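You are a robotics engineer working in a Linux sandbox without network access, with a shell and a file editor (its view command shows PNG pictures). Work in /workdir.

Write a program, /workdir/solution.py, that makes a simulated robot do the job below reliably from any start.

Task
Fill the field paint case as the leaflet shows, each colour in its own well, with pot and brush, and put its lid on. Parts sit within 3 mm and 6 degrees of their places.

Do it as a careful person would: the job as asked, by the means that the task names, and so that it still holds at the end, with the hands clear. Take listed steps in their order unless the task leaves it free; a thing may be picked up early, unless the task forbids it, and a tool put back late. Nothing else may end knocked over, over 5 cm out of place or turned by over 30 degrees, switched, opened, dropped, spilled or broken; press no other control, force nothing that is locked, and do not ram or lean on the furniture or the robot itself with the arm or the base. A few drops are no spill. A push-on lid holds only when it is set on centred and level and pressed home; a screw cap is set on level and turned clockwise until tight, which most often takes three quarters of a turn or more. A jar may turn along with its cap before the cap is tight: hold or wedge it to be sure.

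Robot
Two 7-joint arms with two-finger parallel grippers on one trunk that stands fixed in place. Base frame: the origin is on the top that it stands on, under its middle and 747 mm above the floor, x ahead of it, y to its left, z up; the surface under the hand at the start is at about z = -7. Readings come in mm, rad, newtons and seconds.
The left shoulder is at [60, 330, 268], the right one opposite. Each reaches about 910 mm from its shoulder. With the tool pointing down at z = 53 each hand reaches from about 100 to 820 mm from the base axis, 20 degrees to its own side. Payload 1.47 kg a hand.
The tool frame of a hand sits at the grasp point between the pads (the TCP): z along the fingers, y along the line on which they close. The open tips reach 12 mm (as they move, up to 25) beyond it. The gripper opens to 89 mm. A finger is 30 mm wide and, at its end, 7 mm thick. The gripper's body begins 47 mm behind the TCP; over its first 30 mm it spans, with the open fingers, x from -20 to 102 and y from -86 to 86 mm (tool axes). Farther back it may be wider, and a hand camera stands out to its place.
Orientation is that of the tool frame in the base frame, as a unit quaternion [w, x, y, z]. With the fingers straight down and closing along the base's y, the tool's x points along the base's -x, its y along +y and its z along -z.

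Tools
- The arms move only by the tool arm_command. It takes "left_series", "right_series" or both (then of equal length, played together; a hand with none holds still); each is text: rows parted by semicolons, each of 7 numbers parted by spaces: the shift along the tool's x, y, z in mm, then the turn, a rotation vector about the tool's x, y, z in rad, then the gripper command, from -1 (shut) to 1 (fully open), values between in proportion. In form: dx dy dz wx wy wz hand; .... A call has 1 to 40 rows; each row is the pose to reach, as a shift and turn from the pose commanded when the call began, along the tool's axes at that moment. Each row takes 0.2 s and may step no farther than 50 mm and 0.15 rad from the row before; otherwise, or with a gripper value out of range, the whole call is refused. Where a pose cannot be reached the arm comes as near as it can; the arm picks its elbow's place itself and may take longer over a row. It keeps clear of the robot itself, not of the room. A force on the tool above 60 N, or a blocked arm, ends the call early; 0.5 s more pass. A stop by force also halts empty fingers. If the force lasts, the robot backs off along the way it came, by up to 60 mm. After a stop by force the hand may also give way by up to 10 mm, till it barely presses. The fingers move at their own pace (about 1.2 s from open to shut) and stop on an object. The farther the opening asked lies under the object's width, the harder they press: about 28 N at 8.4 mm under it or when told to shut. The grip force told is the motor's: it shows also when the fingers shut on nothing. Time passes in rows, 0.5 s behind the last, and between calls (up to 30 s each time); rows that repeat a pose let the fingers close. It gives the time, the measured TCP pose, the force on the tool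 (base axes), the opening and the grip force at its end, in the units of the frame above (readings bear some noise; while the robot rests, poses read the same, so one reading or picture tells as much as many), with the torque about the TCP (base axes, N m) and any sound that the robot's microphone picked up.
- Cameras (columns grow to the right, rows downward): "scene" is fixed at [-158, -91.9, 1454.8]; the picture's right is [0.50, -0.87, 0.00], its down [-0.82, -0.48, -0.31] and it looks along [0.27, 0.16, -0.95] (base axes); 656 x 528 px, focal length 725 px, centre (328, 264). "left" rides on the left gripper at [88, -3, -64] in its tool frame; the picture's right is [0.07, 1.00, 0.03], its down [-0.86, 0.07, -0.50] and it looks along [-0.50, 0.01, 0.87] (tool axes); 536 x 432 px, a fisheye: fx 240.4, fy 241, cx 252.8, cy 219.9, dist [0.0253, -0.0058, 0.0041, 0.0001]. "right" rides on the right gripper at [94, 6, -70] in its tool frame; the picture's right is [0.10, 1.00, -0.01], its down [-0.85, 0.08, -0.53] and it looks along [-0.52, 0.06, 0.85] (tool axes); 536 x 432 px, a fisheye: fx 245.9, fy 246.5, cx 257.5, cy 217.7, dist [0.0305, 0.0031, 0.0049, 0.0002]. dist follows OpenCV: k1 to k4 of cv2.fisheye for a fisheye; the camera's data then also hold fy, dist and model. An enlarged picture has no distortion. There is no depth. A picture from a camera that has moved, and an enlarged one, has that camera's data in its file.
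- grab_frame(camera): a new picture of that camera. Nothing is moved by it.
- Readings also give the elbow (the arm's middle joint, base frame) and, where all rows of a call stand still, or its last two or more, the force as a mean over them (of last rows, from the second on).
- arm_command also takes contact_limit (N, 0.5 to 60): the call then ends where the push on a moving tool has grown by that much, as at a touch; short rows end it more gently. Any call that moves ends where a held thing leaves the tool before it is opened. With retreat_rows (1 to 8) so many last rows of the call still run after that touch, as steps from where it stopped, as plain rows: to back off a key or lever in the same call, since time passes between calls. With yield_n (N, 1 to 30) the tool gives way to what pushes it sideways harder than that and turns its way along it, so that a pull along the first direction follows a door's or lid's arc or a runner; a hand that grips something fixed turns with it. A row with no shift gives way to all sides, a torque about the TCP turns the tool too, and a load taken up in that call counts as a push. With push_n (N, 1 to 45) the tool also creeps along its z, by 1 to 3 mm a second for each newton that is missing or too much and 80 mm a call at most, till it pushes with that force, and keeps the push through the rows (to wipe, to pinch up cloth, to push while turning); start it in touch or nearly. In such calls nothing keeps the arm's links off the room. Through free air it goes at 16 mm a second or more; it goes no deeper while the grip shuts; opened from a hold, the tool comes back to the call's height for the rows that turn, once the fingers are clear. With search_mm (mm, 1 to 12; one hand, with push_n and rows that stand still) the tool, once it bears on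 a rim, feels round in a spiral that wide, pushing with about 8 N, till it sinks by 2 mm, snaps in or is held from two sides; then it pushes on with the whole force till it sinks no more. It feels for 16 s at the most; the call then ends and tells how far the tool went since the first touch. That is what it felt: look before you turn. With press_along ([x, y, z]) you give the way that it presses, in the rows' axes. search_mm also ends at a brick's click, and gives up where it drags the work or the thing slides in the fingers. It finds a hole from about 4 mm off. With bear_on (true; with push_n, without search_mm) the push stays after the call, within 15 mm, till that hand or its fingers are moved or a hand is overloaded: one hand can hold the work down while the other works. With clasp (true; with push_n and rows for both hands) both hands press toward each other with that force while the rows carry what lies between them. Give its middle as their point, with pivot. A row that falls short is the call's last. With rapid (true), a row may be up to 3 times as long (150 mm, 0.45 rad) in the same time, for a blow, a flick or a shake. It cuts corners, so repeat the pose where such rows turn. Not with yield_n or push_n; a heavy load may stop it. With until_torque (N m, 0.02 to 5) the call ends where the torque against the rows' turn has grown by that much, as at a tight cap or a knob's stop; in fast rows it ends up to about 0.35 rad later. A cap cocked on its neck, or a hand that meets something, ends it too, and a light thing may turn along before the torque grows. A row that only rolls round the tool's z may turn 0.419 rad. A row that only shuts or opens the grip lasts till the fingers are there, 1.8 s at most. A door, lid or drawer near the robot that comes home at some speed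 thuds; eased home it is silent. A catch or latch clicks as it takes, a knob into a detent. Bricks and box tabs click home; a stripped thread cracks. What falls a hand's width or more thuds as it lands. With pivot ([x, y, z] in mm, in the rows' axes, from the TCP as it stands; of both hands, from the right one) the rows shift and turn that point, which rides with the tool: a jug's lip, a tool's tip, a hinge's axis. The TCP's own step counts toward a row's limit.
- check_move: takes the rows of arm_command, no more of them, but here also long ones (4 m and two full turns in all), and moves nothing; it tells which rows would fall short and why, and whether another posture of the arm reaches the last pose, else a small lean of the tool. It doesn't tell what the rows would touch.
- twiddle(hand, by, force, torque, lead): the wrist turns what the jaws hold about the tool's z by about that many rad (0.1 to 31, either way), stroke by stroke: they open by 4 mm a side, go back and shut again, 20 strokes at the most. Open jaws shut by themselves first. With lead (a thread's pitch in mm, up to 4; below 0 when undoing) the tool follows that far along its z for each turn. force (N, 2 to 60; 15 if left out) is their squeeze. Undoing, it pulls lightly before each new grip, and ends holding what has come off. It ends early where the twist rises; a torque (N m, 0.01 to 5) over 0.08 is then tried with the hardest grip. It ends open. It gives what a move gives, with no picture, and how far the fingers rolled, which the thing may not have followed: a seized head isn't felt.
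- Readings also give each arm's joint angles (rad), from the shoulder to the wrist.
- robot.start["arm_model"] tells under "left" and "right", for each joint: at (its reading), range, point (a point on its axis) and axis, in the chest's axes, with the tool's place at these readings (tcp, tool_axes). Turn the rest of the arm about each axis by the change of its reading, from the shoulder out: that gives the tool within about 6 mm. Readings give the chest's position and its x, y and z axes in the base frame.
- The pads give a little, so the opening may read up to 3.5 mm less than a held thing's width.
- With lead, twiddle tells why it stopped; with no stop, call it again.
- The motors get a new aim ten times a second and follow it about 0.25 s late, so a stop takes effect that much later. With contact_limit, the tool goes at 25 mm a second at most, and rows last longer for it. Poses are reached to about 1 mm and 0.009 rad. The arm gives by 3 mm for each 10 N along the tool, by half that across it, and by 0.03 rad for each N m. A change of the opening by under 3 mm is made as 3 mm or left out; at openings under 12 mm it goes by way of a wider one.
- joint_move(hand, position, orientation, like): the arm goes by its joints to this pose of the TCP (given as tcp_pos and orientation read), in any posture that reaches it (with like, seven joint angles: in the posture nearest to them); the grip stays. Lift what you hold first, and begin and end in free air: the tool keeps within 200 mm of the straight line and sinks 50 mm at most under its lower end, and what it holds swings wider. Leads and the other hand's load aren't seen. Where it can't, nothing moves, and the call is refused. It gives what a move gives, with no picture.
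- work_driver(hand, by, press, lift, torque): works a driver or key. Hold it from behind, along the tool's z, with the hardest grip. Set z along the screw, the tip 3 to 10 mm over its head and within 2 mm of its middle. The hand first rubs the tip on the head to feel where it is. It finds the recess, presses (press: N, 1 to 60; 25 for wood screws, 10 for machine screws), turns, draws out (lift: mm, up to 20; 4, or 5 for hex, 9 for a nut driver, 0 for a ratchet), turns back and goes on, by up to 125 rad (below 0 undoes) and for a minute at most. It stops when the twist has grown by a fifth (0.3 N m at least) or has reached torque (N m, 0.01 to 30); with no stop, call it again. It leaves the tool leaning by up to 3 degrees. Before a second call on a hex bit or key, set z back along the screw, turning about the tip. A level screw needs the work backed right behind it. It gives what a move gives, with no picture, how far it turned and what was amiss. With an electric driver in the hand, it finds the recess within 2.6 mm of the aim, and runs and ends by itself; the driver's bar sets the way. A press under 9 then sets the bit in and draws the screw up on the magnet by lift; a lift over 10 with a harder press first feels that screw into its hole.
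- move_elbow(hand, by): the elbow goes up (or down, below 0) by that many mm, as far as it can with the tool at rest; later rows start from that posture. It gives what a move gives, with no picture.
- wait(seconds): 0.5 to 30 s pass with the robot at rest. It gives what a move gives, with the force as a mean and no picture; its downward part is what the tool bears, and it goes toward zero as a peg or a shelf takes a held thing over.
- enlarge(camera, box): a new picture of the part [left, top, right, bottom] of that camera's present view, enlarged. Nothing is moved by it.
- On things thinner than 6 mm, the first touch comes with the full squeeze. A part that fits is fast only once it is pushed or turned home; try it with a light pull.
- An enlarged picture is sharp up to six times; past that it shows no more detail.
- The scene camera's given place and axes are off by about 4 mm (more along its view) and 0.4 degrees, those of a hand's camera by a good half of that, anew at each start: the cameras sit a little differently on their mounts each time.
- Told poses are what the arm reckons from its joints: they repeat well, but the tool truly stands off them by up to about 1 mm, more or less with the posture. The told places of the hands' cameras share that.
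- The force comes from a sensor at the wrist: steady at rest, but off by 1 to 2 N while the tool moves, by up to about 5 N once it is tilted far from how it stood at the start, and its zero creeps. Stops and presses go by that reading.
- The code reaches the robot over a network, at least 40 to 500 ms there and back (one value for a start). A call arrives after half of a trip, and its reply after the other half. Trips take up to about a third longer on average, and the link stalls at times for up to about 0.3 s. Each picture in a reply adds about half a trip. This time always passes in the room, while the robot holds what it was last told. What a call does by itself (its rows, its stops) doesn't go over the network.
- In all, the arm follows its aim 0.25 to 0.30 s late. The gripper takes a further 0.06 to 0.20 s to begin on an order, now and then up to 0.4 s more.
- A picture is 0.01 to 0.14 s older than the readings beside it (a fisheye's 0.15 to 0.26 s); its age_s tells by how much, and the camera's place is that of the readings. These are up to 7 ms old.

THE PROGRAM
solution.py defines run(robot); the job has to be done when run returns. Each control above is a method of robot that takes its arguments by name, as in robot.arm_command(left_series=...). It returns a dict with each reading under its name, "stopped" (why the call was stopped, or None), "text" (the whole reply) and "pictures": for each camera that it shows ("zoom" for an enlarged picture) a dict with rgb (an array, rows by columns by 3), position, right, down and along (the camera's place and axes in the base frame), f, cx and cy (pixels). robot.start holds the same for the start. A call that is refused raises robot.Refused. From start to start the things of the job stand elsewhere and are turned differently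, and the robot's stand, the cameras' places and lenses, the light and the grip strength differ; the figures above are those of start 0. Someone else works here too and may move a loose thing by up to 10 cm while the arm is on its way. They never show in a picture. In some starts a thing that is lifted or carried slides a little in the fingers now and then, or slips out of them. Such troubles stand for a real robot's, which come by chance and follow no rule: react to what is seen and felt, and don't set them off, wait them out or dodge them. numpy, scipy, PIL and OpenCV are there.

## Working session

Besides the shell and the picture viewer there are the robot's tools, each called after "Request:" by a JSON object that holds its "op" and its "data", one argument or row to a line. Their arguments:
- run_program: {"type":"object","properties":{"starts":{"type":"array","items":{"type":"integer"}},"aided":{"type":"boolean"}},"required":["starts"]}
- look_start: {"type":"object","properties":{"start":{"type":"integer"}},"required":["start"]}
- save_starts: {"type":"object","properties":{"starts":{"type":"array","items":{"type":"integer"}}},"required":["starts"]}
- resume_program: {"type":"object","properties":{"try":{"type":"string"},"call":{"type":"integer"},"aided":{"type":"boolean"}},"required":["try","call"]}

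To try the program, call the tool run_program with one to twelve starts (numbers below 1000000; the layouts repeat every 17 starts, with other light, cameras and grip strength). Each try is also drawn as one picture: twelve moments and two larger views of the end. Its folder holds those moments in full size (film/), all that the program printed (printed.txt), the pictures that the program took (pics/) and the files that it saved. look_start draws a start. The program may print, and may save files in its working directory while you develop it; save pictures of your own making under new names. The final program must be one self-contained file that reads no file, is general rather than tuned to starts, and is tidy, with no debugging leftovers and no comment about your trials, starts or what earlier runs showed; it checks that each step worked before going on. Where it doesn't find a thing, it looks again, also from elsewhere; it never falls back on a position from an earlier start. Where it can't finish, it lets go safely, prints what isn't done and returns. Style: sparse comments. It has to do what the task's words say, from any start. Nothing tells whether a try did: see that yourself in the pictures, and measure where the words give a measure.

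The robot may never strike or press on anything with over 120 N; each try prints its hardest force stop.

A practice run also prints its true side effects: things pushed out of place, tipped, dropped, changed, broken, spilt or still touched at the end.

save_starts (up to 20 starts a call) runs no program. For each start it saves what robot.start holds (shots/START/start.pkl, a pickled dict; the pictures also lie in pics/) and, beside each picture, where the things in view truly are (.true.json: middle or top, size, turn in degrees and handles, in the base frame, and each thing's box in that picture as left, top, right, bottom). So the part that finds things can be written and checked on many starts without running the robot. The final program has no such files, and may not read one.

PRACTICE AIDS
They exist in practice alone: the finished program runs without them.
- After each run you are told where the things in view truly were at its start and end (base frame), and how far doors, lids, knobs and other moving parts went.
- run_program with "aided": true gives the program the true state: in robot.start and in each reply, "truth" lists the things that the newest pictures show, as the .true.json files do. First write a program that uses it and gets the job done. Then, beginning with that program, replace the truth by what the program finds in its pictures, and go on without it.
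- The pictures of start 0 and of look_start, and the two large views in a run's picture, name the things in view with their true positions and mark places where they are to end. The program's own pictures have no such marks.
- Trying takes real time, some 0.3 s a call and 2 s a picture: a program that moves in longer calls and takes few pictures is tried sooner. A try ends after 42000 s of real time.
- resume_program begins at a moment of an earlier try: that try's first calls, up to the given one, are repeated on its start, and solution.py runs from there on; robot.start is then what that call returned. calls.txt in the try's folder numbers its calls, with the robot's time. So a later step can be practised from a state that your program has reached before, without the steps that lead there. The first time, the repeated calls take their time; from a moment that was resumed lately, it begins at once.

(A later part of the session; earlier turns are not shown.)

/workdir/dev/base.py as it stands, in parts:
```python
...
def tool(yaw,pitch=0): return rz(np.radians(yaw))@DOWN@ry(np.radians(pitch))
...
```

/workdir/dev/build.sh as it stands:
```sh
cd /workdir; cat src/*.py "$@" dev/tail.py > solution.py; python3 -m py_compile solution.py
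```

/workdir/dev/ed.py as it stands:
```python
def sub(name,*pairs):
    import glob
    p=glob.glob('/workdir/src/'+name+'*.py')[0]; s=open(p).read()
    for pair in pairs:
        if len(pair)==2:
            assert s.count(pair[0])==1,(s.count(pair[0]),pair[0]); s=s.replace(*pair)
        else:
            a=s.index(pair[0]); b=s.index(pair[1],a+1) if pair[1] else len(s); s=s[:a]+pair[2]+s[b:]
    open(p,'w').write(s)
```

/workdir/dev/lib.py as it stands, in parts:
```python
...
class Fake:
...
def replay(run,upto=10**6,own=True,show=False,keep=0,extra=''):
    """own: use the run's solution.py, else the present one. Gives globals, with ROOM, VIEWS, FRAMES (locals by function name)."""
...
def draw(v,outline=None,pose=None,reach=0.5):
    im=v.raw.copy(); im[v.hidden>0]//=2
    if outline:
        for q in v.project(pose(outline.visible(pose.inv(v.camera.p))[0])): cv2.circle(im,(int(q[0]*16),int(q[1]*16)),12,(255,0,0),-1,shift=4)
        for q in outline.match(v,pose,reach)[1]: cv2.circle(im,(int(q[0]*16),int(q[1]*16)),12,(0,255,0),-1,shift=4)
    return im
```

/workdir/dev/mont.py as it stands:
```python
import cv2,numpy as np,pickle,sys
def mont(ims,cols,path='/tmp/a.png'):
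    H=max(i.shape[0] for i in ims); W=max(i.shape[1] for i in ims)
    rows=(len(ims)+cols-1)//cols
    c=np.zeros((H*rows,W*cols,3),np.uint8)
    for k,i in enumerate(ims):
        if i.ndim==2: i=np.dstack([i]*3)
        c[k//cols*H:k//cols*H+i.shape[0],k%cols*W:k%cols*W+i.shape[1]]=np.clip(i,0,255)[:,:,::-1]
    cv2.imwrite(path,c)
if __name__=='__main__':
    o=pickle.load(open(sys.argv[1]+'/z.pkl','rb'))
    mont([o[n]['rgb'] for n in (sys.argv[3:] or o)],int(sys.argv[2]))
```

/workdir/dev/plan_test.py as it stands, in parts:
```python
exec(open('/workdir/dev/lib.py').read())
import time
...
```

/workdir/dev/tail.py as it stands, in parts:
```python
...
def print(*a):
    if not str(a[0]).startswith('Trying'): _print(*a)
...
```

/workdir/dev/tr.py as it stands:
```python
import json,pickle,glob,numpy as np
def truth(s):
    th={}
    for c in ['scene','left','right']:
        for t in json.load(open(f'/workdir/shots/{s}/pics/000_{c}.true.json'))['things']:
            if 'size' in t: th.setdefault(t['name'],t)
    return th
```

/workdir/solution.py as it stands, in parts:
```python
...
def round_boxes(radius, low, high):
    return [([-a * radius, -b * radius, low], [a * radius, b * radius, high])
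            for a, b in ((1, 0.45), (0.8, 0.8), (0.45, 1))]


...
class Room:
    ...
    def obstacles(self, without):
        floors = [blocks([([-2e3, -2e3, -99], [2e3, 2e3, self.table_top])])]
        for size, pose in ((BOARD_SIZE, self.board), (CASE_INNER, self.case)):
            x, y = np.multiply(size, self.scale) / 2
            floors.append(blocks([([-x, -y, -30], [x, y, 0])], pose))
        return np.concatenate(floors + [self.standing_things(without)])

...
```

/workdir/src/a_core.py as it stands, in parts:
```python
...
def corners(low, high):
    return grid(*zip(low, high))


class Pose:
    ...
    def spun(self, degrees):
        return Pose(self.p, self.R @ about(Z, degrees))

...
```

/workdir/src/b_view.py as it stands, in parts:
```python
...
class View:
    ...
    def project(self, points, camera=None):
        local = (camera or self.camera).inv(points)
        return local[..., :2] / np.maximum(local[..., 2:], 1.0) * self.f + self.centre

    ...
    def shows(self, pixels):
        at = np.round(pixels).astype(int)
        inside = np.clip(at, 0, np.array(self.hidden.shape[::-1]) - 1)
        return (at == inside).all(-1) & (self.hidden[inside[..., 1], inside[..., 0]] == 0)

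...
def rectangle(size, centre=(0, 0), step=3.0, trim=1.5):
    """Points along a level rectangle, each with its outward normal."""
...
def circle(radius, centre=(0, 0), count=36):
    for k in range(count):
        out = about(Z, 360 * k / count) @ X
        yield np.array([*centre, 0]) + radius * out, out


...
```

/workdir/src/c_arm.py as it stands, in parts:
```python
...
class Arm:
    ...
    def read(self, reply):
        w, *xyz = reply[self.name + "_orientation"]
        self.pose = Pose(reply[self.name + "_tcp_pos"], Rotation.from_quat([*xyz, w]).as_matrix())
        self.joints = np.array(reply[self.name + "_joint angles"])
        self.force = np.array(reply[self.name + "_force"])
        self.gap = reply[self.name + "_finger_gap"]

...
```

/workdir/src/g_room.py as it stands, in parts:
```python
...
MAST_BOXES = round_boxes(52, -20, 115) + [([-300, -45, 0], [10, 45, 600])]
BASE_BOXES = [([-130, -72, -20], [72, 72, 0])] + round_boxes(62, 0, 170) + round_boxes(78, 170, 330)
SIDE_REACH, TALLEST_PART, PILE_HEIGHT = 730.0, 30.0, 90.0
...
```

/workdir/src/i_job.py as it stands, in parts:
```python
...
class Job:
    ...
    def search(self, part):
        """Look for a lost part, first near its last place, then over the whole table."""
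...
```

```bash
cd /workdir && cat > /tmp/t.py <<'E'
exec(open('/workdir/dev/lib.py').read())
G=replay('runs/016_start0',upto=129)
V=G['VIEWS']; ims=[]
for c in ((60,-330),(60,330),(0,0)):
    xs,ys=np.meshgrid(np.arange(160,-100,-0.6),np.arange(130,-130,-0.6),indexing='ij')
    P=np.dstack([xs+c[0],ys+c[1],0*xs])
    best=sorted(V.values(),key=lambda v:-v.shows(v.project(P[::10,::10])).sum())[:2]
    for v in best:
        im=cv2.remap(v.raw,*v.project(P).astype(np.float32).transpose(2,0,1),cv2.INTER_LINEAR)
        px=lambda x,y:(int((130-y)/0.6),int((160-x)/0.6))
        cv2.rectangle(im,px(72,72),px(-72,-72),(255,0,0),1); cv2.circle(im,px(0,0),int(62/0.6),(0,255,0),1)
        ims.append(im)
mont(ims,3)
E
python3 /tmp/t.py
```

```text
end
```

View /tmp/a.png

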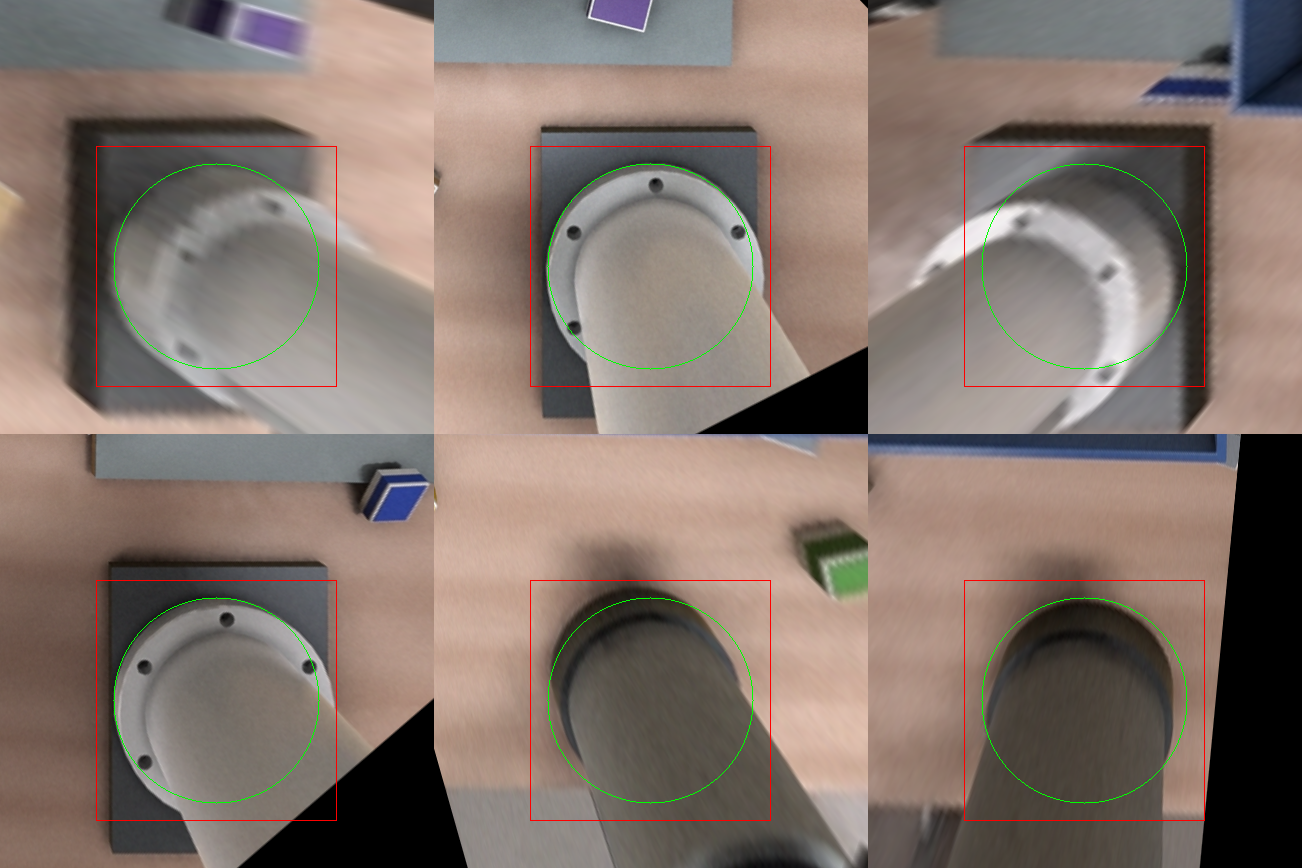

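```bash
cd /workdir && cat > /tmp/t.py <<'E'
exec(open('/workdir/dev/lib.py').read())
print({tuple(Arm(Fake(n),'right').shoulder.round()) for n in range(37)})
for n in range(37):
    for k,t in truth(n).items():
        if 'pan' in k:
            P=Pose(t['centre']).spun(t['yaw']); c=P(corners([-10.4,-16,0],[10.4,16,0]))
            d=np.maximum(abs(abs(c[:,1])-330)-65,c[:,0]-142).min()
            if d<6: print(n,k,t['centre'],t['yaw'],t['tilt'],round(d),t.get('foot_top_z'))
E
python3 /tmp/t.py
```

```text
{(np.float64(60.0), np.float64(-330.0), np.float64(268.0))}
2 large purple paint pan [137.0, -413.0, -1.0] 120.0 0 4 [-7.0, 5.0]
2 large beige paint pan [122.0, -254.0, -1.0] -51.0 0 -7 [-7.0, 5.0]
10 large teal paint pan [165.0, 261.0, 4.0] -125.0 0 4 [-2.0, 11.0]
12 large pink paint pan [166.0, 269.0, 7.0] 140.0 0 6 [1.0, 12.0]
19 large purple paint pan [137.0, -413.0, -1.0] 120.0 0 4 [-7.0, 5.0]
19 large beige paint pan [122.0, -254.0, -1.0] -51.0 0 -7 [-7.0, 5.0]
27 large teal paint pan [165.0, 261.0, 4.0] -125.0 0 4 [-2.0, 11.0]
29 large pink paint pan [166.0, 269.0, 7.0] 140.0 0 6 [1.0, 12.0]
36 large purple paint pan [137.0, -413.0, -1.0] 120.0 0 4 [-7.0, 5.0]
36 large beige paint pan [122.0, -254.0, -1.0] -51.0 0 -7 [-7.0, 5.0]
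```

```bash
cd /workdir && cat > /tmp/e.py <<'E'
exec(open('/workdir/dev/ed.py').read())
sub('g',('([-130, -72, -20], [72, 72, 0])','([-92, -65, -20], [82, 65, 0])'))
E
python3 /tmp/e.py && sh dev/build.sh; python3 dev/plan_test.py 2; cat > dev/sum.py <<'E'
import sys,glob,re
for d in sorted(glob.glob('/workdir/runs/%03d_*'%int(sys.argv[1]))):
    if len(sys.argv)>2 and d.split('start')[-1] not in sys.argv[2:]: continue
    L=open(d+'/notes.txt').read().splitlines(); print('==',d.split('/')[-1],'seated',sum('SEATED' in l for l in L),L[-1][:80])
    last=None;n=0
    for l in L:
        if re.search('TROUBLE|ASKEW|STOP|REFUSED|SOUND|wiggle|stopover|Error',l):
            key=l.split(' ',2)[-1]
            if key!=last and n<25: print('  ',l[:130]); n+=1
            last=key
E
```

```text
2 l4 r23 r5 r5 r15(137,-413 lean30)>r5 r8 r16(168,57 lean0)>l5 r5 NONE[ 122. -254.   -1.] l5 l6 l3 l6 l5 r5 5s
```

Request:
{"op": "run_program", "data": {
  "starts": [2,7,13,4],
  "aided": true
}}

```text
start 2: the program crashed; ended at 34 s after 25 calls; force stops 0; side effects: none; picture: runs/017_start2/film.png
truly, at the start (base frame, mm): large yellow paint pan middle [209.0, 156.0, 10.0], turned 174.0 degrees; large orange paint pan middle [253.0, -380.0, 10.0], turned 28.0 degrees; large red paint pan middle [147.0, -2.0, -1.0], turned 49.0 degrees; large pink paint pan middle [282.0, -361.0, 10.0], turned 32.0 degrees; large purple paint pan middle [137.0, -413.0, -1.0], turned 120.0 degrees; large blue paint pan middle [252.0, -437.0, 10.0], turned -86.0 degrees; large teal paint pan middle [168.0, 57.0, -1.0], turned -141.0 degrees; large green paint pan middle [172.0, -139.0, -1.0], turned -1.0 degrees; large beige paint pan middle [122.0, -254.0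, -1.0], turned -51.0 degrees; large brown paint pan middle [250.0, 67.0, 10.0], turned 173.0 degrees; large grey paint pan middle [370.0, 129.0, 10.0], turned -135.0 degrees; large black paint pan middle [275.0, 264.0, 6.0], turned -3.0 degrees; steel water pot middle [451.0, 125.0, 14.0], turned -134.0 degrees; red travel brush middle [417.0, 19.0, 15.0], turned -86.0 degrees; paint case lid middle [432.0, -353.0, 19.0], turned 102.0 degrees; paint work board middle [359.0, -125.0, 4.0], turned -86.0 degrees
truly, at the end (base frame, mm): large yellow paint pan middle [209.0, 156.0, 10.0], turned 174.0 degrees; large orange paint pan middle [253.0, -380.0, 10.0], turned 28.0 degrees; large red paint pan middle [147.0, -2.0, -1.0], turned 49.0 degrees; large pink paint pan middle [282.0, -361.0, 10.0], turned 32.0 degrees; large purple paint pan middle [137.0, -413.0, -1.0], turned 120.0 degrees; large blue paint pan middle [252.0, -437.0, 10.0], turned -86.0 degrees; large teal paint pan middle [168.0, 57.0, -1.0], turned -141.0 degrees; large green paint pan middle [172.0, -139.0, -1.0], turned -1.0 degrees; large beige paint pan middle [122.0, -254.0, -1.0], turned -51.0 degrees; large brown paint pan middle [250.0, 67.0, 10.0], turned 173.0 degrees; large grey paint pan middle [370.0, 129.0, 10.0], turned -135.0 degrees; large black paint pan middle [275.0, 264.0, 6.0], turned -3.0 degrees; steel water pot middle [451.0, 125.0, 14.0], turned -134.0 degrees; red travel brush middle [417.0, 19.0, 15.0], turned -86.0 degrees; paint case lid middle [432.0, -353.0, 19.0], turned 102.0 degrees; field paint case middle [290.0, -96.0, 17.0], turned -86.0 degrees
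real 32 s, cpu 3 s, 147 MB
Traceback (most recent call last):
  File "solution.py", line 1778, in run
    try: _run(REC)
         ~~~~^^^^^
  File "solution.py", line 1743, in run
    job.work()
    ~~~~~~~~^^
  File "solution.py", line 1734, in work
    self.prepare()
    ~~~~~~~~~~~~^^
  File "solution.py", line 1515, in prepare
    self.insist(self.calibrate_both)
    ~~~~~~~~~~~^^^^^^^^^^^^^^^^^^^^^
  File "solution.py", line 1501, in insist
    return step(*arguments)
  File "solution.py", line 1510, in calibrate_both
    self.scout.calibrate(better)
    ~~~~~~~~~~~~~~~~~~~~^^^^^^^^
  File "solution.py", line 1322, in calibrate
    note("calib", arm.name, len(views), miss, result[2] * 246)
    ~~~~^^^^^^^^^^^^^^^^^^^^^^^^^^^^^^^^^^^^^^^^^^^^^^^^^^^^^^
  File "solution.py", line 1752, in note
    print('#%d t%.0f' % (len(REC.log), REC.t), *['%.2f' % v if isinstance(v, float) else v for v in a], file=REC.notes, flush=True)
    ~~~~~^^^^^^^^^^^^^^^^^^^^^^^^^^^^^^^^^^^^^^^^^^^^^^^^^^^^^^^^^^^^^^^^^^^^^^^^^^^^^^^^^^^^^^^^^^^^^^^^^^^^^^^^^^^^^^^^^^^^^^^^^^
TypeError: print() got an unexpected keyword argument 'file'

During handling of the above exception, another exception occurred:

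Traceback (most recent call last):
  File "solution.py", line 1779, in run
    except Exception: note(_tb.format_exc()); print(_tb.format_exc()[-120:])
                      ~~~~^^^^^^^^^^^^^^^^^^
  File "solution.py", line 1752, in note
    print('#%d t%.0f' % (len(REC.log), REC.t), *['%.2f' % v if isinstance(v, float) else v for v in a], file=REC.notes, flush=True)
    ~~~~~^^^^^^^^^^^^^^^^^^^^^^^^^^^^^^^^^^^^^^^^^^^^^^^^^^^^^^^^^^^^^^^^^^^^^^^^^^^^^^^^^^^^^^^^^^^^^^^^^^^^^^^^^^^^^^^^^^^^^^^^^^
TypeError: print() got an unexpected keyword argument 'file'

start 7: the program crashed; ended at 29 s after 23 calls; force stops 0; side effects: none; picture: runs/017_start7/film.png
truly, at the start (base frame, mm): large yellow paint pan middle [250.0, -118.0, 14.0], turned -150.0 degrees; large orange paint pan middle [351.0, 185.0, 14.0], turned -164.0 degrees; large red paint pan middle [186.0, 141.0, 3.0], turned 89.0 degrees; large pink paint pan middle [34.0, -211.0, 3.0], turned 149.0 degrees; large purple paint pan middle [168.0, -264.0, 14.0], turned -35.0 degrees; large blue paint pan middle [333.0, 239.0, 14.0], turned 141.0 degrees; large teal paint pan middle [315.0, 348.0, 14.0], turned 84.0 degrees; large green paint pan middle [34.0, -105.0, 3.0], turned -78.0 degrees; large beige paint pan middle [89.0, -92.0, 3.0], turned -151.0 degrees; large brown paint pan middle [224.0, -277.0, 14.0], turned -140.0 degrees; large grey paint pan middle [425.0, 338.0, 14.0], turned -114.0 degrees; large black paint pan middle [278.0, 248.0, 14.0], turned -95.0 degrees; steel water pot middle [492.0, 179.0, 18.0], turned 5.0 degrees; red travel brush middle [438.0, 106.0, 19.0], turned -101.0 degrees; paint case lid middle [360.0, -276.0, 22.0], turned -109.0 degrees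; field paint case middle [290.0, 30.0, 21.0], turned -101.0 degrees
truly, at the end (base frame, mm): large yellow paint pan middle [250.0, -118.0, 14.0], turned -150.0 degrees; large orange paint pan middle [351.0, 185.0, 14.0], turned -164.0 degrees; large red paint pan middle [186.0, 141.0, 3.0], turned 89.0 degrees; large pink paint pan middle [34.0, -211.0, 3.0], turned 149.0 degrees; large purple paint pan middle [168.0, -264.0, 14.0], turned -35.0 degrees; large blue paint pan middle [333.0, 239.0, 14.0], turned 141.0 degrees; large teal paint pan middle [315.0, 348.0, 14.0], turned 84.0 degrees; large green paint pan middle [34.0, -105.0, 3.0], turned -78.0 degrees; large beige paint pan middle [89.0, -92.0, 3.0], turned -151.0 degrees; large brown paint pan middle [224.0, -277.0, 14.0], turned -140.0 degrees; large grey paint pan middle [425.0, 338.0, 14.0], turned -114.0 degrees; large black paint pan middle [278.0, 248.0, 14.0], turned -95.0 degrees; steel water pot middle [492.0, 179.0, 18.0], turned 5.0 degrees; red travel brush middle [438.0, 106.0, 19.0], turned -101.0 degrees; paint case lid middle [360.0, -276.0, 22.0], turned -109.0 degrees; field paint case middle [290.0, 30.0, 21.0], turned -101.0 degrees
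real 28 s, cpu 3 s, 147 MB
Traceback (most recent call last):
  File "solution.py", line 1778, in run
    try: _run(REC)
         ~~~~^^^^^
  File "solution.py", line 1743, in run
    job.work()
    ~~~~~~~~^^
  File "solution.py", line 1734, in work
    self.prepare()
    ~~~~~~~~~~~~^^
  File "solution.py", line 1515, in prepare
    self.insist(self.calibrate_both)
    ~~~~~~~~~~~^^^^^^^^^^^^^^^^^^^^^
  File "solution.py", line 1501, in insist
    return step(*arguments)
  File "solution.py", line 1510, in calibrate_both
    self.scout.calibrate(better)
    ~~~~~~~~~~~~~~~~~~~~^^^^^^^^
  File "solution.py", line 1322, in calibrate
    note("calib", arm.name, len(views), miss, result[2] * 246)
    ~~~~^^^^^^^^^^^^^^^^^^^^^^^^^^^^^^^^^^^^^^^^^^^^^^^^^^^^^^
  File "solution.py", line 1752, in note
    print('#%d t%.0f' % (len(REC.log), REC.t), *['%.2f' % v if isinstance(v, float) else v for v in a], file=REC.notes, flush=True)
    ~~~~~^^^^^^^^^^^^^^^^^^^^^^^^^^^^^^^^^^^^^^^^^^^^^^^^^^^^^^^^^^^^^^^^^^^^^^^^^^^^^^^^^^^^^^^^^^^^^^^^^^^^^^^^^^^^^^^^^^^^^^^^^^
TypeError: print() got an unexpected keyword argument 'file'

During handling of the above exception, another exception occurred:

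Traceback (most recent call last):
  File "solution.py", line 1779, in run
    except Exception: note(_tb.format_exc()); print(_tb.format_exc()[-120:])
                      ~~~~^^^^^^^^^^^^^^^^^^
  File "solution.py", line 1752, in note
    print('#%d t%.0f' % (len(REC.log), REC.t), *['%.2f' % v if isinstance(v, float) else v for v in a], file=REC.notes, flush=True)
    ~~~~~^^^^^^^^^^^^^^^^^^^^^^^^^^^^^^^^^^^^^^^^^^^^^^^^^^^^^^^^^^^^^^^^^^^^^^^^^^^^^^^^^^^^^^^^^^^^^^^^^^^^^^^^^^^^^^^^^^^^^^^^^^
TypeError: print() got an unexpected keyword argument 'file'

start 13: the program crashed; ended at 41 s after 24 calls; force stops 0; side effects: none; picture: runs/017_start13/film.png
truly, at the start (base frame, mm): large yellow paint pan middle [340.0, 212.0, 15.0], turned -11.0 degrees; large orange paint pan middle [361.0, -422.0, 15.0], turned -48.0 degrees; large red paint pan middle [218.0, 215.0, 15.0], turned -30.0 degrees; large pink paint pan middle [229.0, -302.0, 5.0], turned -82.0 degrees; large purple paint pan middle [234.0, -244.0, 5.0], turned -90.0 degrees; large blue paint pan middle [124.0, -6.0, 5.0], turned 102.0 degrees; large teal paint pan middle [334.0, 278.0, 10.0], turned -136.0 degrees; large green paint pan middle [364.0, -342.0, 15.0], turned -138.0 degrees; large beige paint pan middle [210.0, -63.0, 5.0], turned -159.0 degrees; large brown paint pan middle [242.0, 83.0, 15.0], turned -144.0 degrees; large grey paint pan middle [331.0, -283.0, 15.0], turned 31.0 degrees; large black paint pan middle [188.0, 249.0, 5.0], turned -89.0 degrees; steel water pot middle [464.0, 165.0, 19.0], turned -179.0 degrees; red travel brush middle [436.0, 37.0, 21.0], turned -79.0 degrees; paint case lid middle [517.0, -349.0, 24.0], turned 108.0 degrees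; field paint case middle [326.0, -90.0, 23.0], turned -79.0 degrees
truly, at the end (base frame, mm): large yellow paint pan middle [340.0, 212.0, 15.0], turned -11.0 degrees; large orange paint pan middle [361.0, -422.0, 15.0], turned -48.0 degrees; large red paint pan middle [218.0, 215.0, 15.0], turned -30.0 degrees; large pink paint pan middle [229.0, -302.0, 5.0], turned -82.0 degrees; large purple paint pan middle [234.0, -244.0, 5.0], turned -90.0 degrees; large blue paint pan middle [124.0, -6.0, 5.0], turned 102.0 degrees; large teal paint pan middle [334.0, 278.0, 10.0], turned -136.0 degrees; large green paint pan middle [364.0, -342.0, 15.0], turned -138.0 degrees; large beige paint pan middle [210.0, -63.0, 5.0], turned -159.0 degrees; large brown paint pan middle [242.0, 83.0, 15.0], turned -144.0 degrees; large grey paint pan middle [331.0, -283.0, 15.0], turned 31.0 degrees; large black paint pan middle [188.0, 249.0, 5.0], turned -89.0 degrees; steel water pot middle [464.0, 165.0, 19.0], turned -179.0 degrees; red travel brush middle [436.0, 37.0, 21.0], turned -79.0 degrees; paint case lid middle [517.0, -349.0, 24.0], turned 108.0 degrees; field paint case middle [326.0, -90.0, 23.0], turned -79.0 degrees
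real 36 s, cpu 3 s, 147 MB
Traceback (most recent call last):
  File "solution.py", line 1778, in run
    try: _run(REC)
         ~~~~^^^^^
  File "solution.py", line 1743, in run
    job.work()
    ~~~~~~~~^^
  File "solution.py", line 1734, in work
    self.prepare()
    ~~~~~~~~~~~~^^
  File "solution.py", line 1515, in prepare
    self.insist(self.calibrate_both)
    ~~~~~~~~~~~^^^^^^^^^^^^^^^^^^^^^
  File "solution.py", line 1501, in insist
    return step(*arguments)
  File "solution.py", line 1510, in calibrate_both
    self.scout.calibrate(better)
    ~~~~~~~~~~~~~~~~~~~~^^^^^^^^
  File "solution.py", line 1322, in calibrate
    note("calib", arm.name, len(views), miss, result[2] * 246)
    ~~~~^^^^^^^^^^^^^^^^^^^^^^^^^^^^^^^^^^^^^^^^^^^^^^^^^^^^^^
  File "solution.py", line 1752, in note
    print('#%d t%.0f' % (len(REC.log), REC.t), *['%.2f' % v if isinstance(v, float) else v for v in a], file=REC.notes, flush=True)
    ~~~~~^^^^^^^^^^^^^^^^^^^^^^^^^^^^^^^^^^^^^^^^^^^^^^^^^^^^^^^^^^^^^^^^^^^^^^^^^^^^^^^^^^^^^^^^^^^^^^^^^^^^^^^^^^^^^^^^^^^^^^^^^^
TypeError: print() got an unexpected keyword argument 'file'

During handling of the above exception, another exception occurred:

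Traceback (most recent call last):
  File "solution.py", line 1779, in run
    except Exception: note(_tb.format_exc()); print(_tb.format_exc()[-120:])
                      ~~~~^^^^^^^^^^^^^^^^^^
  File "solution.py", line 1752, in note
    print('#%d t%.0f' % (len(REC.log), REC.t), *['%.2f' % v if isinstance(v, float) else v for v in a], file=REC.notes, flush=True)
    ~~~~~^^^^^^^^^^^^^^^^^^^^^^^^^^^^^^^^^^^^^^^^^^^^^^^^^^^^^^^^^^^^^^^^^^^^^^^^^^^^^^^^^^^^^^^^^^^^^^^^^^^^^^^^^^^^^^^^^^^^^^^^^^
TypeError: print() got an unexpected keyword argument 'file'

start 4: the program crashed; ended at 31 s after 22 calls; force stops 0; side effects: none; picture: runs/017_start4/film.png
truly, at the start (base frame, mm): large yellow paint pan middle [389.0, 401.0, 0.0], turned 159.0 degrees; large orange paint pan middle [370.0, 269.0, 10.0], turned 69.0 degrees; large red paint pan middle [217.0, 200.0, 0.0], turned 163.0 degrees; large pink paint pan middle [230.0, -280.0, 10.0], turned 127.0 degrees; large purple paint pan middle [60.0, -137.0, 0.0], turned -80.0 degrees; large blue paint pan middle [188.0, 126.0, 0.0], turned -58.0 degrees; large teal paint pan middle [249.0, -357.0, 10.0], turned 13.0 degrees; large green paint pan middle [229.0, -167.0, 10.0], turned -103.0 degrees; large beige paint pan middle [119.0, -155.0, 0.0], turned -150.0 degrees; large brown paint pan middle [298.0, 346.0, 10.0], turned -120.0 degrees; large grey paint pan middle [192.0, 24.0, 0.0], turned 75.0 degrees; large black paint pan middle [395.0, 308.0, 10.0], turned 151.0 degrees; steel water pot middle [528.0, 263.0, 14.0], turned -63.0 degrees; red travel brush middle [450.0, 114.0, 15.0], turned 83.0 degrees; paint case lid middle [408.0, -262.0, 19.0], turned 83.0 degrees;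 paint work board middle [368.0, -13.0, 4.0], turned -97.0 degrees
truly, at the end (base frame, mm): large yellow paint pan middle [389.0, 401.0, 0.0], turned 159.0 degrees; large orange paint pan middle [370.0, 269.0, 10.0], turned 69.0 degrees; large red paint pan middle [217.0, 200.0, 0.0], turned 163.0 degrees; large pink paint pan middle [230.0, -280.0, 10.0], turned 127.0 degrees; large purple paint pan middle [60.0, -137.0, 0.0], turned -80.0 degrees; large blue paint pan middle [188.0, 126.0, 0.0], turned -58.0 degrees; large teal paint pan middle [249.0, -357.0, 10.0], turned 13.0 degrees; large green paint pan middle [229.0, -167.0, 10.0], turned -103.0 degrees; large beige paint pan middle [119.0, -155.0, 0.0], turned -150.0 degrees; large brown paint pan middle [298.0, 346.0, 10.0], turned -120.0 degrees; large grey paint pan middle [192.0, 24.0, 0.0], turned 75.0 degrees; large black paint pan middle [395.0, 308.0, 10.0], turned 151.0 degrees; steel water pot middle [528.0, 263.0, 14.0], turned -63.0 degrees; red travel brush middle [450.0, 114.0, 15.0], turned 83.0 degrees; paint case lid middle [408.0, -262.0, 19.0], turned 83.0 degrees; field paint case middle [307.0, 28.0, 17.0], turned -97.0 degrees
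real 29 s, cpu 3 s, 146 MB
Traceback (most recent call last):
  File "solution.py", line 1778, in run
    try: _run(REC)
         ~~~~^^^^^
  File "solution.py", line 1743, in run
    job.work()
    ~~~~~~~~^^
  File "solution.py", line 1734, in work
    self.prepare()
    ~~~~~~~~~~~~^^
  File "solution.py", line 1515, in prepare
    self.insist(self.calibrate_both)
    ~~~~~~~~~~~^^^^^^^^^^^^^^^^^^^^^
  File "solution.py", line 1501, in insist
    return step(*arguments)
  File "solution.py", line 1510, in calibrate_both
    self.scout.calibrate(better)
    ~~~~~~~~~~~~~~~~~~~~^^^^^^^^
  File "solution.py", line 1322, in calibrate
    note("calib", arm.name, len(views), miss, result[2] * 246)
    ~~~~^^^^^^^^^^^^^^^^^^^^^^^^^^^^^^^^^^^^^^^^^^^^^^^^^^^^^^
  File "solution.py", line 1752, in note
    print('#%d t%.0f' % (len(REC.log), REC.t), *['%.2f' % v if isinstance(v, float) else v for v in a], file=REC.notes, flush=True)
    ~~~~~^^^^^^^^^^^^^^^^^^^^^^^^^^^^^^^^^^^^^^^^^^^^^^^^^^^^^^^^^^^^^^^^^^^^^^^^^^^^^^^^^^^^^^^^^^^^^^^^^^^^^^^^^^^^^^^^^^^^^^^^^^
TypeError: print() got an unexpected keyword argument 'file'

During handling of the above exception, another exception occurred:

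Traceback (most recent call last):
  File "solution.py", line 1779, in run
    except Exception: note(_tb.format_exc()); print(_tb.format_exc()[-120:])
                      ~~~~^^^^^^^^^^^^^^^^^^
  File "solution.py", line 1752, in note
    print('#%d t%.0f' % (len(REC.log), REC.t), *['%.2f' % v if isinstance(v, float) else v for v in a], file=REC.notes, flush=True)
    ~~~~~^^^^^^^^^^^^^^^^^^^^^^^^^^^^^^^^^^^^^^^^^^^^^^^^^^^^^^^^^^^^^^^^^^^^^^^^^^^^^^^^^^^^^^^^^^^^^^^^^^^^^^^^^^^^^^^^^^^^^^^^^^
TypeError: print() got an unexpected keyword argument 'file'
```

```bash
cd /workdir && sed -i "s/^    print('#%d t%.0f'/    _print('#%d t%.0f'/" dev/tail.py && cat > /tmp/e.py <<'E'
exec(open('/workdir/dev/ed.py').read())
sub('g',('[([-92, -65, -20], [82, 65, 0])] + round_boxes(62, 0, 170)','round_boxes(62, -20, 170)'))
E
python3 /tmp/e.py && sh dev/build.sh; python3 dev/plan_test.py 2
cd /tmp && python3 - <<'E'
G={}; exec(open('/workdir/solution.py').read(),G)
class R: start={}; Refused=KeyError
G['REC']=G['Rec'](R()); G['note']('x',1.0); G['print']('Trying'); G['print']('ok')
E
```

```text
2 l4 r23 r5 r5 r15(137,-413 lean30)>r5 r8 r16(168,57 lean0)>l5 r5 l32(122,-254 lean10)>l10 l5 l6 l3 l6 l5 r5 5s
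ok
```

Request:
{"op": "run_program", "data": {
  "starts": [2,7,13],
  "aided": true
}}

```text
start 2: the program ran to its end; ended at 642 s after 527 calls; force stops 0; side effects: none; picture: runs/018_start2/film.png
truly, at the start (base frame, mm): large yellow paint pan middle [209.0, 156.0, 10.0], turned 174.0 degrees; large orange paint pan middle [253.0, -380.0, 10.0], turned 28.0 degrees; large red paint pan middle [147.0, -2.0, -1.0], turned 49.0 degrees; large pink paint pan middle [282.0, -361.0, 10.0], turned 32.0 degrees; large purple paint pan middle [137.0, -413.0, -1.0], turned 120.0 degrees; large blue paint pan middle [252.0, -437.0, 10.0], turned -86.0 degrees; large teal paint pan middle [168.0, 57.0, -1.0], turned -141.0 degrees; large green paint pan middle [172.0, -139.0, -1.0], turned -1.0 degrees; large beige paint pan middle [122.0, -254.0, -1.0], turned -51.0 degrees; large brown paint pan middle [250.0, 67.0, 10.0], turned 173.0 degrees; large grey paint pan middle [370.0, 129.0, 10.0], turned -135.0 degrees; large black paint pan middle [275.0, 264.0, 6.0], turned -3.0 degrees; steel water pot middle [451.0, 125.0, 14.0], turned -134.0 degrees; red travel brush middle [417.0, 19.0, 15.0], turned -86.0 degrees; paint case lid middle [432.0, -353.0, 19.0], turned 102.0 degrees; paint work board middle [359.0, -125.0, 4.0], turned -86.0 degrees
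truly, at the end (base frame, mm): large yellow paint pan middle [331.0, 7.0, 15.0], turned 94.0 degrees; large orange paint pan middle [332.0, -20.0, 15.0], turned 94.0 degrees; large red paint pan middle [334.0, -47.0, 15.0], turned 94.0 degrees; large pink paint pan middle [336.0, -74.0, 15.0], turned 94.0 degrees; large purple paint pan middle [338.0, -101.0, 15.0], turned -85.0 degrees; large blue paint pan middle [340.0, -127.0, 15.0], turned 93.0 degrees; large teal paint pan middle [280.0, 4.0, 15.0], turned -86.0 degrees; large green paint pan middle [282.0, -24.0, 15.0], turned 94.0 degrees; large beige paint pan middle [122.0, -254.0, -1.0], turned -51.0 degrees; large brown paint pan middle [250.0, 67.0, 10.0], turned 173.0 degrees; large grey paint pan middle [370.0, 129.0, 10.0], turned -135.0 degrees; large black paint pan middle [275.0, 265.0, 6.0], turned -1.0 degrees; steel water pot middle [451.0, 125.0, 14.0], turned -134.0 degrees; red travel brush middle [417.0, 19.0, 15.0], turned -86.0 degrees; paint case lid middle [432.0, -353.0, 19.0], turned 102.0 degrees; teal t-shirt middle [345.0, 475.0, 23.0], its own corners (two of the hem, then the upper outer ends) [[267.0, 491.0, -5.0], [336.0, 446.0, -2.0], [339.0, 389.0, -6.0], [284.0, 560.0, -6.0]], the middle of its top edge [445.0, 457.0, 2.0], 18% lying open
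  raise GiveUp(f"the {part.name} would not go into its place")
<run_path>.GiveUp: the pan 9 would not go into its place

real 731 s, cpu 63 s, 195 MB

start 7: the program ran to its end; ended at 933 s after 717 calls; force stops 0; side effects: none; picture: runs/018_start7/film.png
truly, at the start (base frame, mm): large yellow paint pan middle [250.0, -118.0, 14.0], turned -150.0 degrees; large orange paint pan middle [351.0, 185.0, 14.0], turned -164.0 degrees; large red paint pan middle [186.0, 141.0, 3.0], turned 89.0 degrees; large pink paint pan middle [34.0, -211.0, 3.0], turned 149.0 degrees; large purple paint pan middle [168.0, -264.0, 14.0], turned -35.0 degrees; large blue paint pan middle [333.0, 239.0, 14.0], turned 141.0 degrees; large teal paint pan middle [315.0, 348.0, 14.0], turned 84.0 degrees; large green paint pan middle [34.0, -105.0, 3.0], turned -78.0 degrees; large beige paint pan middle [89.0, -92.0, 3.0], turned -151.0 degrees; large brown paint pan middle [224.0, -277.0, 14.0], turned -140.0 degrees; large grey paint pan middle [425.0, 338.0, 14.0], turned -114.0 degrees; large black paint pan middle [278.0, 248.0, 14.0], turned -95.0 degrees; steel water pot middle [492.0, 179.0, 18.0], turned 5.0 degrees; red travel brush middle [438.0, 106.0, 19.0], turned -101.0 degrees; paint case lid middle [360.0, -276.0, 22.0], turned -109.0 degrees; field paint case middle [290.0, 30.0, 21.0], turned -101.0 degrees
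truly, at the end (base frame, mm): large yellow paint pan middle [352.0, 117.0, 18.0], turned -101.0 degrees; large orange paint pan middle [346.0, 91.0, 18.0], turned 79.0 degrees; large red paint pan middle [342.0, 66.0, 18.0], turned 79.0 degrees; large pink paint pan middle [336.0, 40.0, 18.0], turned -101.0 degrees; large purple paint pan middle [331.0, 14.0, 18.0], turned 79.0 degrees; large blue paint pan middle [326.0, -11.0, 18.0], turned 78.0 degrees; large teal paint pan middle [304.0, 127.0, 18.0], turned 79.0 degrees; large green paint pan middle [298.0, 102.0, 18.0], turned -101.0 degrees; large beige paint pan middle [293.0, 76.0, 18.0], turned -101.0 degrees; large brown paint pan middle [288.0, 49.0, 18.0], turned 79.0 degrees; large grey paint pan middle [282.0, 24.0, 18.0], turned -101.0 degrees; large black paint pan middle [277.0, -2.0, 18.0], turned -101.0 degrees; steel water pot middle [492.0, 180.0, 18.0], turned 5.0 degrees; red travel brush middle [250.0, 70.0, 18.0], turned -101.0 degrees; paint case lid middle [360.0, -276.0, 22.0], turned -109.0 degrees; field paint case middle [294.0, 31.0, 21.0], turned -101.0 degrees
  raise GiveUp(f"the {part.name} would not go into its place")
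<run_path>.GiveUp: the brush would not go into its place

real 1077 s, cpu 78 s, 193 MB

start 13: the program ran to its end; ended at 1269 s after 853 calls; force stops 0; side effects: none; picture: runs/018_start13/film.png
truly, at the start (base frame, mm): large yellow paint pan middle [340.0, 212.0, 15.0], turned -11.0 degrees; large orange paint pan middle [361.0, -422.0, 15.0], turned -48.0 degrees; large red paint pan middle [218.0, 215.0, 15.0], turned -30.0 degrees; large pink paint pan middle [229.0, -302.0, 5.0], turned -82.0 degrees; large purple paint pan middle [234.0, -244.0, 5.0], turned -90.0 degrees; large blue paint pan middle [124.0, -6.0, 5.0], turned 102.0 degrees; large teal paint pan middle [334.0, 278.0, 10.0], turned -136.0 degrees; large green paint pan middle [364.0, -342.0, 15.0], turned -138.0 degrees; large beige paint pan middle [210.0, -63.0, 5.0], turned -159.0 degrees; large brown paint pan middle [242.0, 83.0, 15.0], turned -144.0 degrees; large grey paint pan middle [331.0, -283.0, 15.0], turned 31.0 degrees; large black paint pan middle [188.0, 249.0, 5.0], turned -89.0 degrees; steel water pot middle [464.0, 165.0, 19.0], turned -179.0 degrees; red travel brush middle [436.0, 37.0, 21.0], turned -79.0 degrees; paint case lid middle [517.0, -349.0, 24.0], turned 108.0 degrees; field paint case middle [326.0, -90.0, 23.0], turned -79.0 degrees
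truly, at the end (base frame, mm): large yellow paint pan middle [351.0, 16.0, 20.0], turned -80.0 degrees; large orange paint pan middle [356.0, -10.0, 20.0], turned 100.0 degrees; large red paint pan middle [361.0, -36.0, 20.0], turned -80.0 degrees; large pink paint pan middle [366.0, -63.0, 20.0], turned -79.0 degrees; large purple paint pan middle [371.0, -89.0, 20.0], turned -79.0 degrees; large blue paint pan middle [376.0, -114.0, 20.0], turned 101.0 degrees; large teal paint pan middle [303.0, 6.0, 20.0], turned 100.0 degrees; large green paint pan middle [307.0, -20.0, 20.0], turned -80.0 degrees; large beige paint pan middle [312.0, -46.0, 20.0], turned -80.0 degrees; large brown paint pan middle [317.0, -72.0, 20.0], turned -80.0 degrees; large grey paint pan middle [322.0, -98.0, 20.0], turned 100.0 degrees; large black paint pan middle [327.0, -124.0, 20.0], turned -79.0 degrees; steel water pot middle [464.0, 165.0, 19.0], turned -179.0 degrees; red travel brush middle [357.0, 151.0, 15.0], turned -31.0 degrees; paint case lid middle [517.0, -349.0, 24.0], turned 108.0 degrees; field paint case middle [329.0, -88.0, 23.0], turned -80.0 degrees
  raise GiveUp(f"the {part.name} would not go into its place")
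<run_path>.GiveUp: the brush would not go into its place

real 1452 s, cpu 85 s, 195 MB
```

```bash
cd /workdir && python3 dev/sum.py 18; grep -A16 "SEATED pan 12" runs/018_start7/notes.txt | cut -c1-150;  grep -A16 "SEATED pan 12" runs/018_start13/notes.txt | cut -c1-150
```

```text
== 018_start13 seated 12 
   #152 t213 STOP stopped in row 6 (left hand): the held thing left the tool; the commanded pose is now the measured one
   #152 t213 TROUBLE stopped in row 6 (left hand): the held thing left the tool; the commanded pose is now the measured one
   #199 t278 STOP stopped in row 5 (right hand): the held thing left the tool; the commanded pose is now the measured one
   #199 t278 TROUBLE stopped in row 5 (right hand): the held thing left the tool; the commanded pose is now the measured one
   #251 t359 wiggle 1.97 [-1.5 -4.3  5.6] [-0.5 -0.4  2.   0.1  0.3  0. ]
   #251 t359 TROUBLE the pan 3 did not go in
   #274 t421 REFUSED joint_move it found no way there; nothing moved
   #274 t421 TROUBLE there is no way to the pan 4
   #277 t424 REFUSED joint_move it found no way there; nothing moved
   #277 t424 TROUBLE there is no way to the pan 4
   #280 t427 REFUSED joint_move it found no way there; nothing moved
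   #280 t427 TROUBLE there is no way to the pan 4
   #283 t430 REFUSED joint_move it found no way there; nothing moved
   #283 t430 TROUBLE there is no way to the pan 4
   #286 t432 REFUSED joint_move it found no way there; nothing moved
   #286 t432 TROUBLE there is no way to the pan 4
   #289 t442 REFUSED joint_move it found no way there; nothing moved
   #289 t442 TROUBLE there is no way to the pan 4
   #307 t482 stopover [ 356.53 -423.81   42.91] 160.00 7.80
   #361 t572 wiggle 2.24 [-1.2  1.8  5.3] [-0.1  0.   2.2  0.1  0.  -0.3]
   #361 t572 TROUBLE the pan 5 did not go in
   #543 t846 TROUBLE the pan 12 lies otherwise than it seemed
   #560 t869 stopover [240.44 195.55  38.95] 170.00 0.49
   #622 t957 stopover [369.6 144.2  40. ] 166.00 0.11
   #634 t973 TROUBLE the brush lies otherwise than it seemed
== 018_start2 seated 8 
   #202 t225 TROUBLE the pan 3 lies otherwise than it seemed
   #273 t316 stopover [ 439.37 -167.94   39.26] 160.00 8.24
   #285 t330 TROUBLE the pan 5 lies otherwise than it seemed
   #355 t411 stopover [236.49 130.66  32.17] 180.00 0.19
   #421 t497 TROUBLE there is no room to take the pan 9
== 018_start7 seated 12 
   #231 t302 stopover [ 213.63 -199.67   40.89] 160.00 0.48
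   #280 t375 stopover [ 407.85 -100.47   41.77] 160.00 8.24
   #292 t390 TROUBLE the pan 5 lies otherwise than it seemed
   #539 t701 ASKEW brush [ 5.4 -1.2 -5.1 -0.  -1.8 -0.2]
   #539 t701 TROUBLE there is no room to take the brush
   #589 t767 ASKEW brush [ 5.4 -1.2 -5.7 -0.  -2.7 -0. ]
   #589 t767 TROUBLE the brush lies otherwise than it seemed
   #590 t769 TROUBLE there is no room to take the brush
   #618 t809 ASKEW brush [  4.   -0.3   5.5   0.1 -14.6   1.1]
   #618 t809 TROUBLE the brush lies otherwise than it seemed
   #627 t817 ASKEW brush [47.7 -0.1  5.1 -0.   3.4  0. ]
   #627 t817 TROUBLE the brush lies otherwise than it seemed
   #635 t825 TROUBLE the brush is not where it was
   #679 t881 ASKEW brush [ 5.2 -0.1  6.9 -0.  -3.4 -0.3]
   #682 t884 TROUBLE the left hand met something
   #695 t902 ASKEW brush [ 20.5  -0.1   6.4   0.2 -14.6   1.3]
   #695 t902 TROUBLE the brush lies otherwise than it seemed
   #704 t910 ASKEW brush [  -8.4   -1.2   -4.4    8.5    0.  -179.2]
   #704 t910 TROUBLE the brush lies otherwise than it seemed
   #716 t931 ASKEW brush [  10.3   -1.    -6.4   35.1    0.5 -175. ]
   #716 t931 TROUBLE the brush lies otherwise than it seemed
#511 t667 SEATED pan 12 [ 0.9 -0.3  0.6 -0.1 -0.6 -0.1]
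#515 t674 grip brush right 6.65 11.19 8.00 [  7.9   0.  -21.7   0.    0.    0. ]
#522 t683 exam brush [438.27 106.88  13.31] 0.85 7.33 [ 1.5  0.3  4.8 -7.1 -1.9  0.1]
#526 t687 gap 10.80 [-0.3 -0.2  0.3]
#531 t692 held brush 0.74 [-0.4  0.1  0.9 -0.   1.9  0.2] 10.80
#532 t692 case 0.83 [ 0.4  0.5  0.2 -0.  -0.   0. ]
#534 t697 insert brush 0.00 [-0.1 -0.2 -0.1] [ 0.3 -0.   0.   0.  -0.1 -0.3]
#538 t701 exam brush [251.53  70.68  21.74] 0.87 5.98 [ 4.9 -1.3 -8.1  5.7 -1.7  0.2]
#539 t701 case 0.78 [-0.2 -0.1  0.4 -0.  -0.   0. ]
#539 t701 ASKEW brush [ 5.4 -1.2 -5.1 -0.  -1.8 -0.2]
#539 t701 TROUBLE there is no room to take the brush
#548 t719 exam brush [251.22  70.54  16.65] 0.36 3.69 [ -11.8    0.7    0.3   -2.9   23.3 -178.4]
#549 t719 exam brush [253.39  80.82  17.86] 0.28 0.62 [  6.4 -55.1   0.4   9.1 -17.5 -92.5]
#553 t723 exam brush [250.43  75.58  13.04] 0.26 4.73 [-4.8 -1.6  1.7 11.8  2.   2.2]
#554 t723 exam brush [254.01  84.47  19.1 ] 0.47 10.75 [-13.7   1.6  -4.9 -18.  -18.5 173.2]
#558 t728 exam brush [251.15  70.45  -6.65] 0.78 14.93 [  1.1   0.7   1.9  -6.1 -40.5  10.9]
#558 t728 TROUBLE there is no room to take the brush
#593 t923 SEATED pan 12 [ 0.6  0.1  0.9 -0.  -0.7  0.7]
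#594 t923 grip brush left 5.93 11.33 8.00 [   8.     0.   -21.6   -0.    -0.  -180. ]
#600 t932 exam brush [436.96  36.52  21.76] 0.77 8.80 [-1.7 -0.3 -2.9  8.7  1.3 -0.4]
#604 t938 gap 11.30 [0.1 0.  0.3]
#609 t944 held brush 0.61 [  4.8  -0.2  -1.4   0.  -15.    0. ] 11.30
#610 t944 case 0.75 [ 0.4  0.1  0.  -0.  -0.  -0.1]
#614 t948 held brush 0.65 [ 5.8  0.   0.1 -0.   0.9  0. ] 11.30
#615 t948 case 0.69 [-0.6  0.2  0.  -0.   0.  -0.1]
#617 t951 held brush 0.61 [-5.9 -0.   0.3 -0.   0.5  0. ] 11.30
#618 t951 case 0.71 [ 0.1 -0.   0.   0.   0.   0. ]
#620 t953 held brush 0.61 [ 0.1 -0.  -0.1  0.  -0.5  0. ] 11.30
#622 t957 stopover [369.6 144.2  40. ] 166.00 0.11
#628 t966 grip brush left 4.38 11.33 8.00 [   8.     0.   -21.6   -0.    -0.  -180. ]
#634 t973 exam brush [375.51 140.63  21.2 ] 0.77 7.45 [-6.8  1.1 -8.5 -7.4  1.5 -0.1]
#634 t973 TROUBLE the brush lies otherwise than it seemed
#636 t975 grip brush left 6.04 11.33 8.00 [   8.     0.   -23.1   -0.    -0.  -180. ]
#642 t982 exam brush [370.24 145.05  12.67] 0.74 1.50 [-0.2 -0.1  0.  -0.4 -0.   0.2]
```

```bash
cd /workdir && cat > /tmp/t.py <<'E'
exec(open('/workdir/dev/lib.py').read())
ims=[]; K={}
for s,cs in ((7,(522,531,538)),(13,(600,609,634))):
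    G=replay(f'runs/018_start{s}',upto=max(cs),keep=min(cs)); V=G['VIEWS']; room=G['ROOM']
    st,log=pickle.load(open(f'runs/018_start{s}/log.pkl','rb'))
    for c in cs:
        v=V[c]; t=[t for t in log[c-1][2]['truth'] if 'brush' in t['name']]; print(c,room.scale,t)
        ims.append(draw(v)); K[s,c]=(v.raw,v.camera.p,v.camera.R,v.tool.p,v.tool.R,v.f,v.centre,t,room.scale)
pickle.dump(K,open('/tmp/brush.pkl','wb'))
mont(ims,3)
E
python3 /tmp/t.py
```

```text
Trying again: the pan 5 lies otherwise than it seemed
end
522 0.9901298472549734 [{'name': 'red travel brush', 'centre': [438.0, 106.0, 19.0], 'size': [122.0, 11.0, 11.0], 'yaw': -101.0, 'tilt': 0, 'foot_top_z': [13.0, 24.0]}]
531 0.9901298472549734 [{'name': 'red travel brush', 'centre': [251.0, 72.0, 56.0], 'size': [122.0, 11.0, 11.0], 'yaw': -101.0, 'tilt': 2, 'foot_top_z': [48.0, 63.0]}]
538 0.9901298472549734 [{'name': 'red travel brush', 'centre': [250.0, 70.0, 18.0], 'size': [122.0, 11.0, 11.0], 'yaw': -101.0, 'tilt': 21, 'foot_top_z': [11.0, 25.0]}]
Trying again: stopped in row 6 (left hand): the held thing left the tool; the commanded pose is now the measured one
Trying again: stopped in row 5 (right hand): the held thing left the tool; the commanded pose is now the measured one
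Trying again: the pan 3 did not go in
Trying again: there is no way to the pan 4
Trying again: there is no way to the pan 4
Trying again: there is no way to the pan 4
Trying again: there is no way to the pan 4
Trying again: there is no way to the pan 4
Trying again: there is no way to the pan 4
Trying again: the pan 5 did not go in
Trying again: the pan 12 lies otherwise than it seemed
Trying again: the brush lies otherwise than it seemed
end
600 1.0026341090623196 [{'name': 'red travel brush', 'centre': [436.0, 37.0, 21.0], 'size': [123.0, 11.0, 11.0], 'yaw': -79.0, 'tilt': 0, 'foot_top_z': [15.0, 26.0]}]
609 1.0026341090623196 [{'name': 'red travel brush', 'centre': [275.0, -68.0, 59.0], 'size': [123.0, 11.0, 11.0], 'yaw': -79.0, 'tilt': 1, 'foot_top_z': [54.0, 65.0]}]
634 1.0026341090623196 [{'name': 'red travel brush', 'centre': [371.0, 144.0, 15.0], 'size': [123.0, 11.0, 11.0], 'yaw': -31.0, 'tilt': 0, 'foot_top_z': [10.0, 21.0]}]
```

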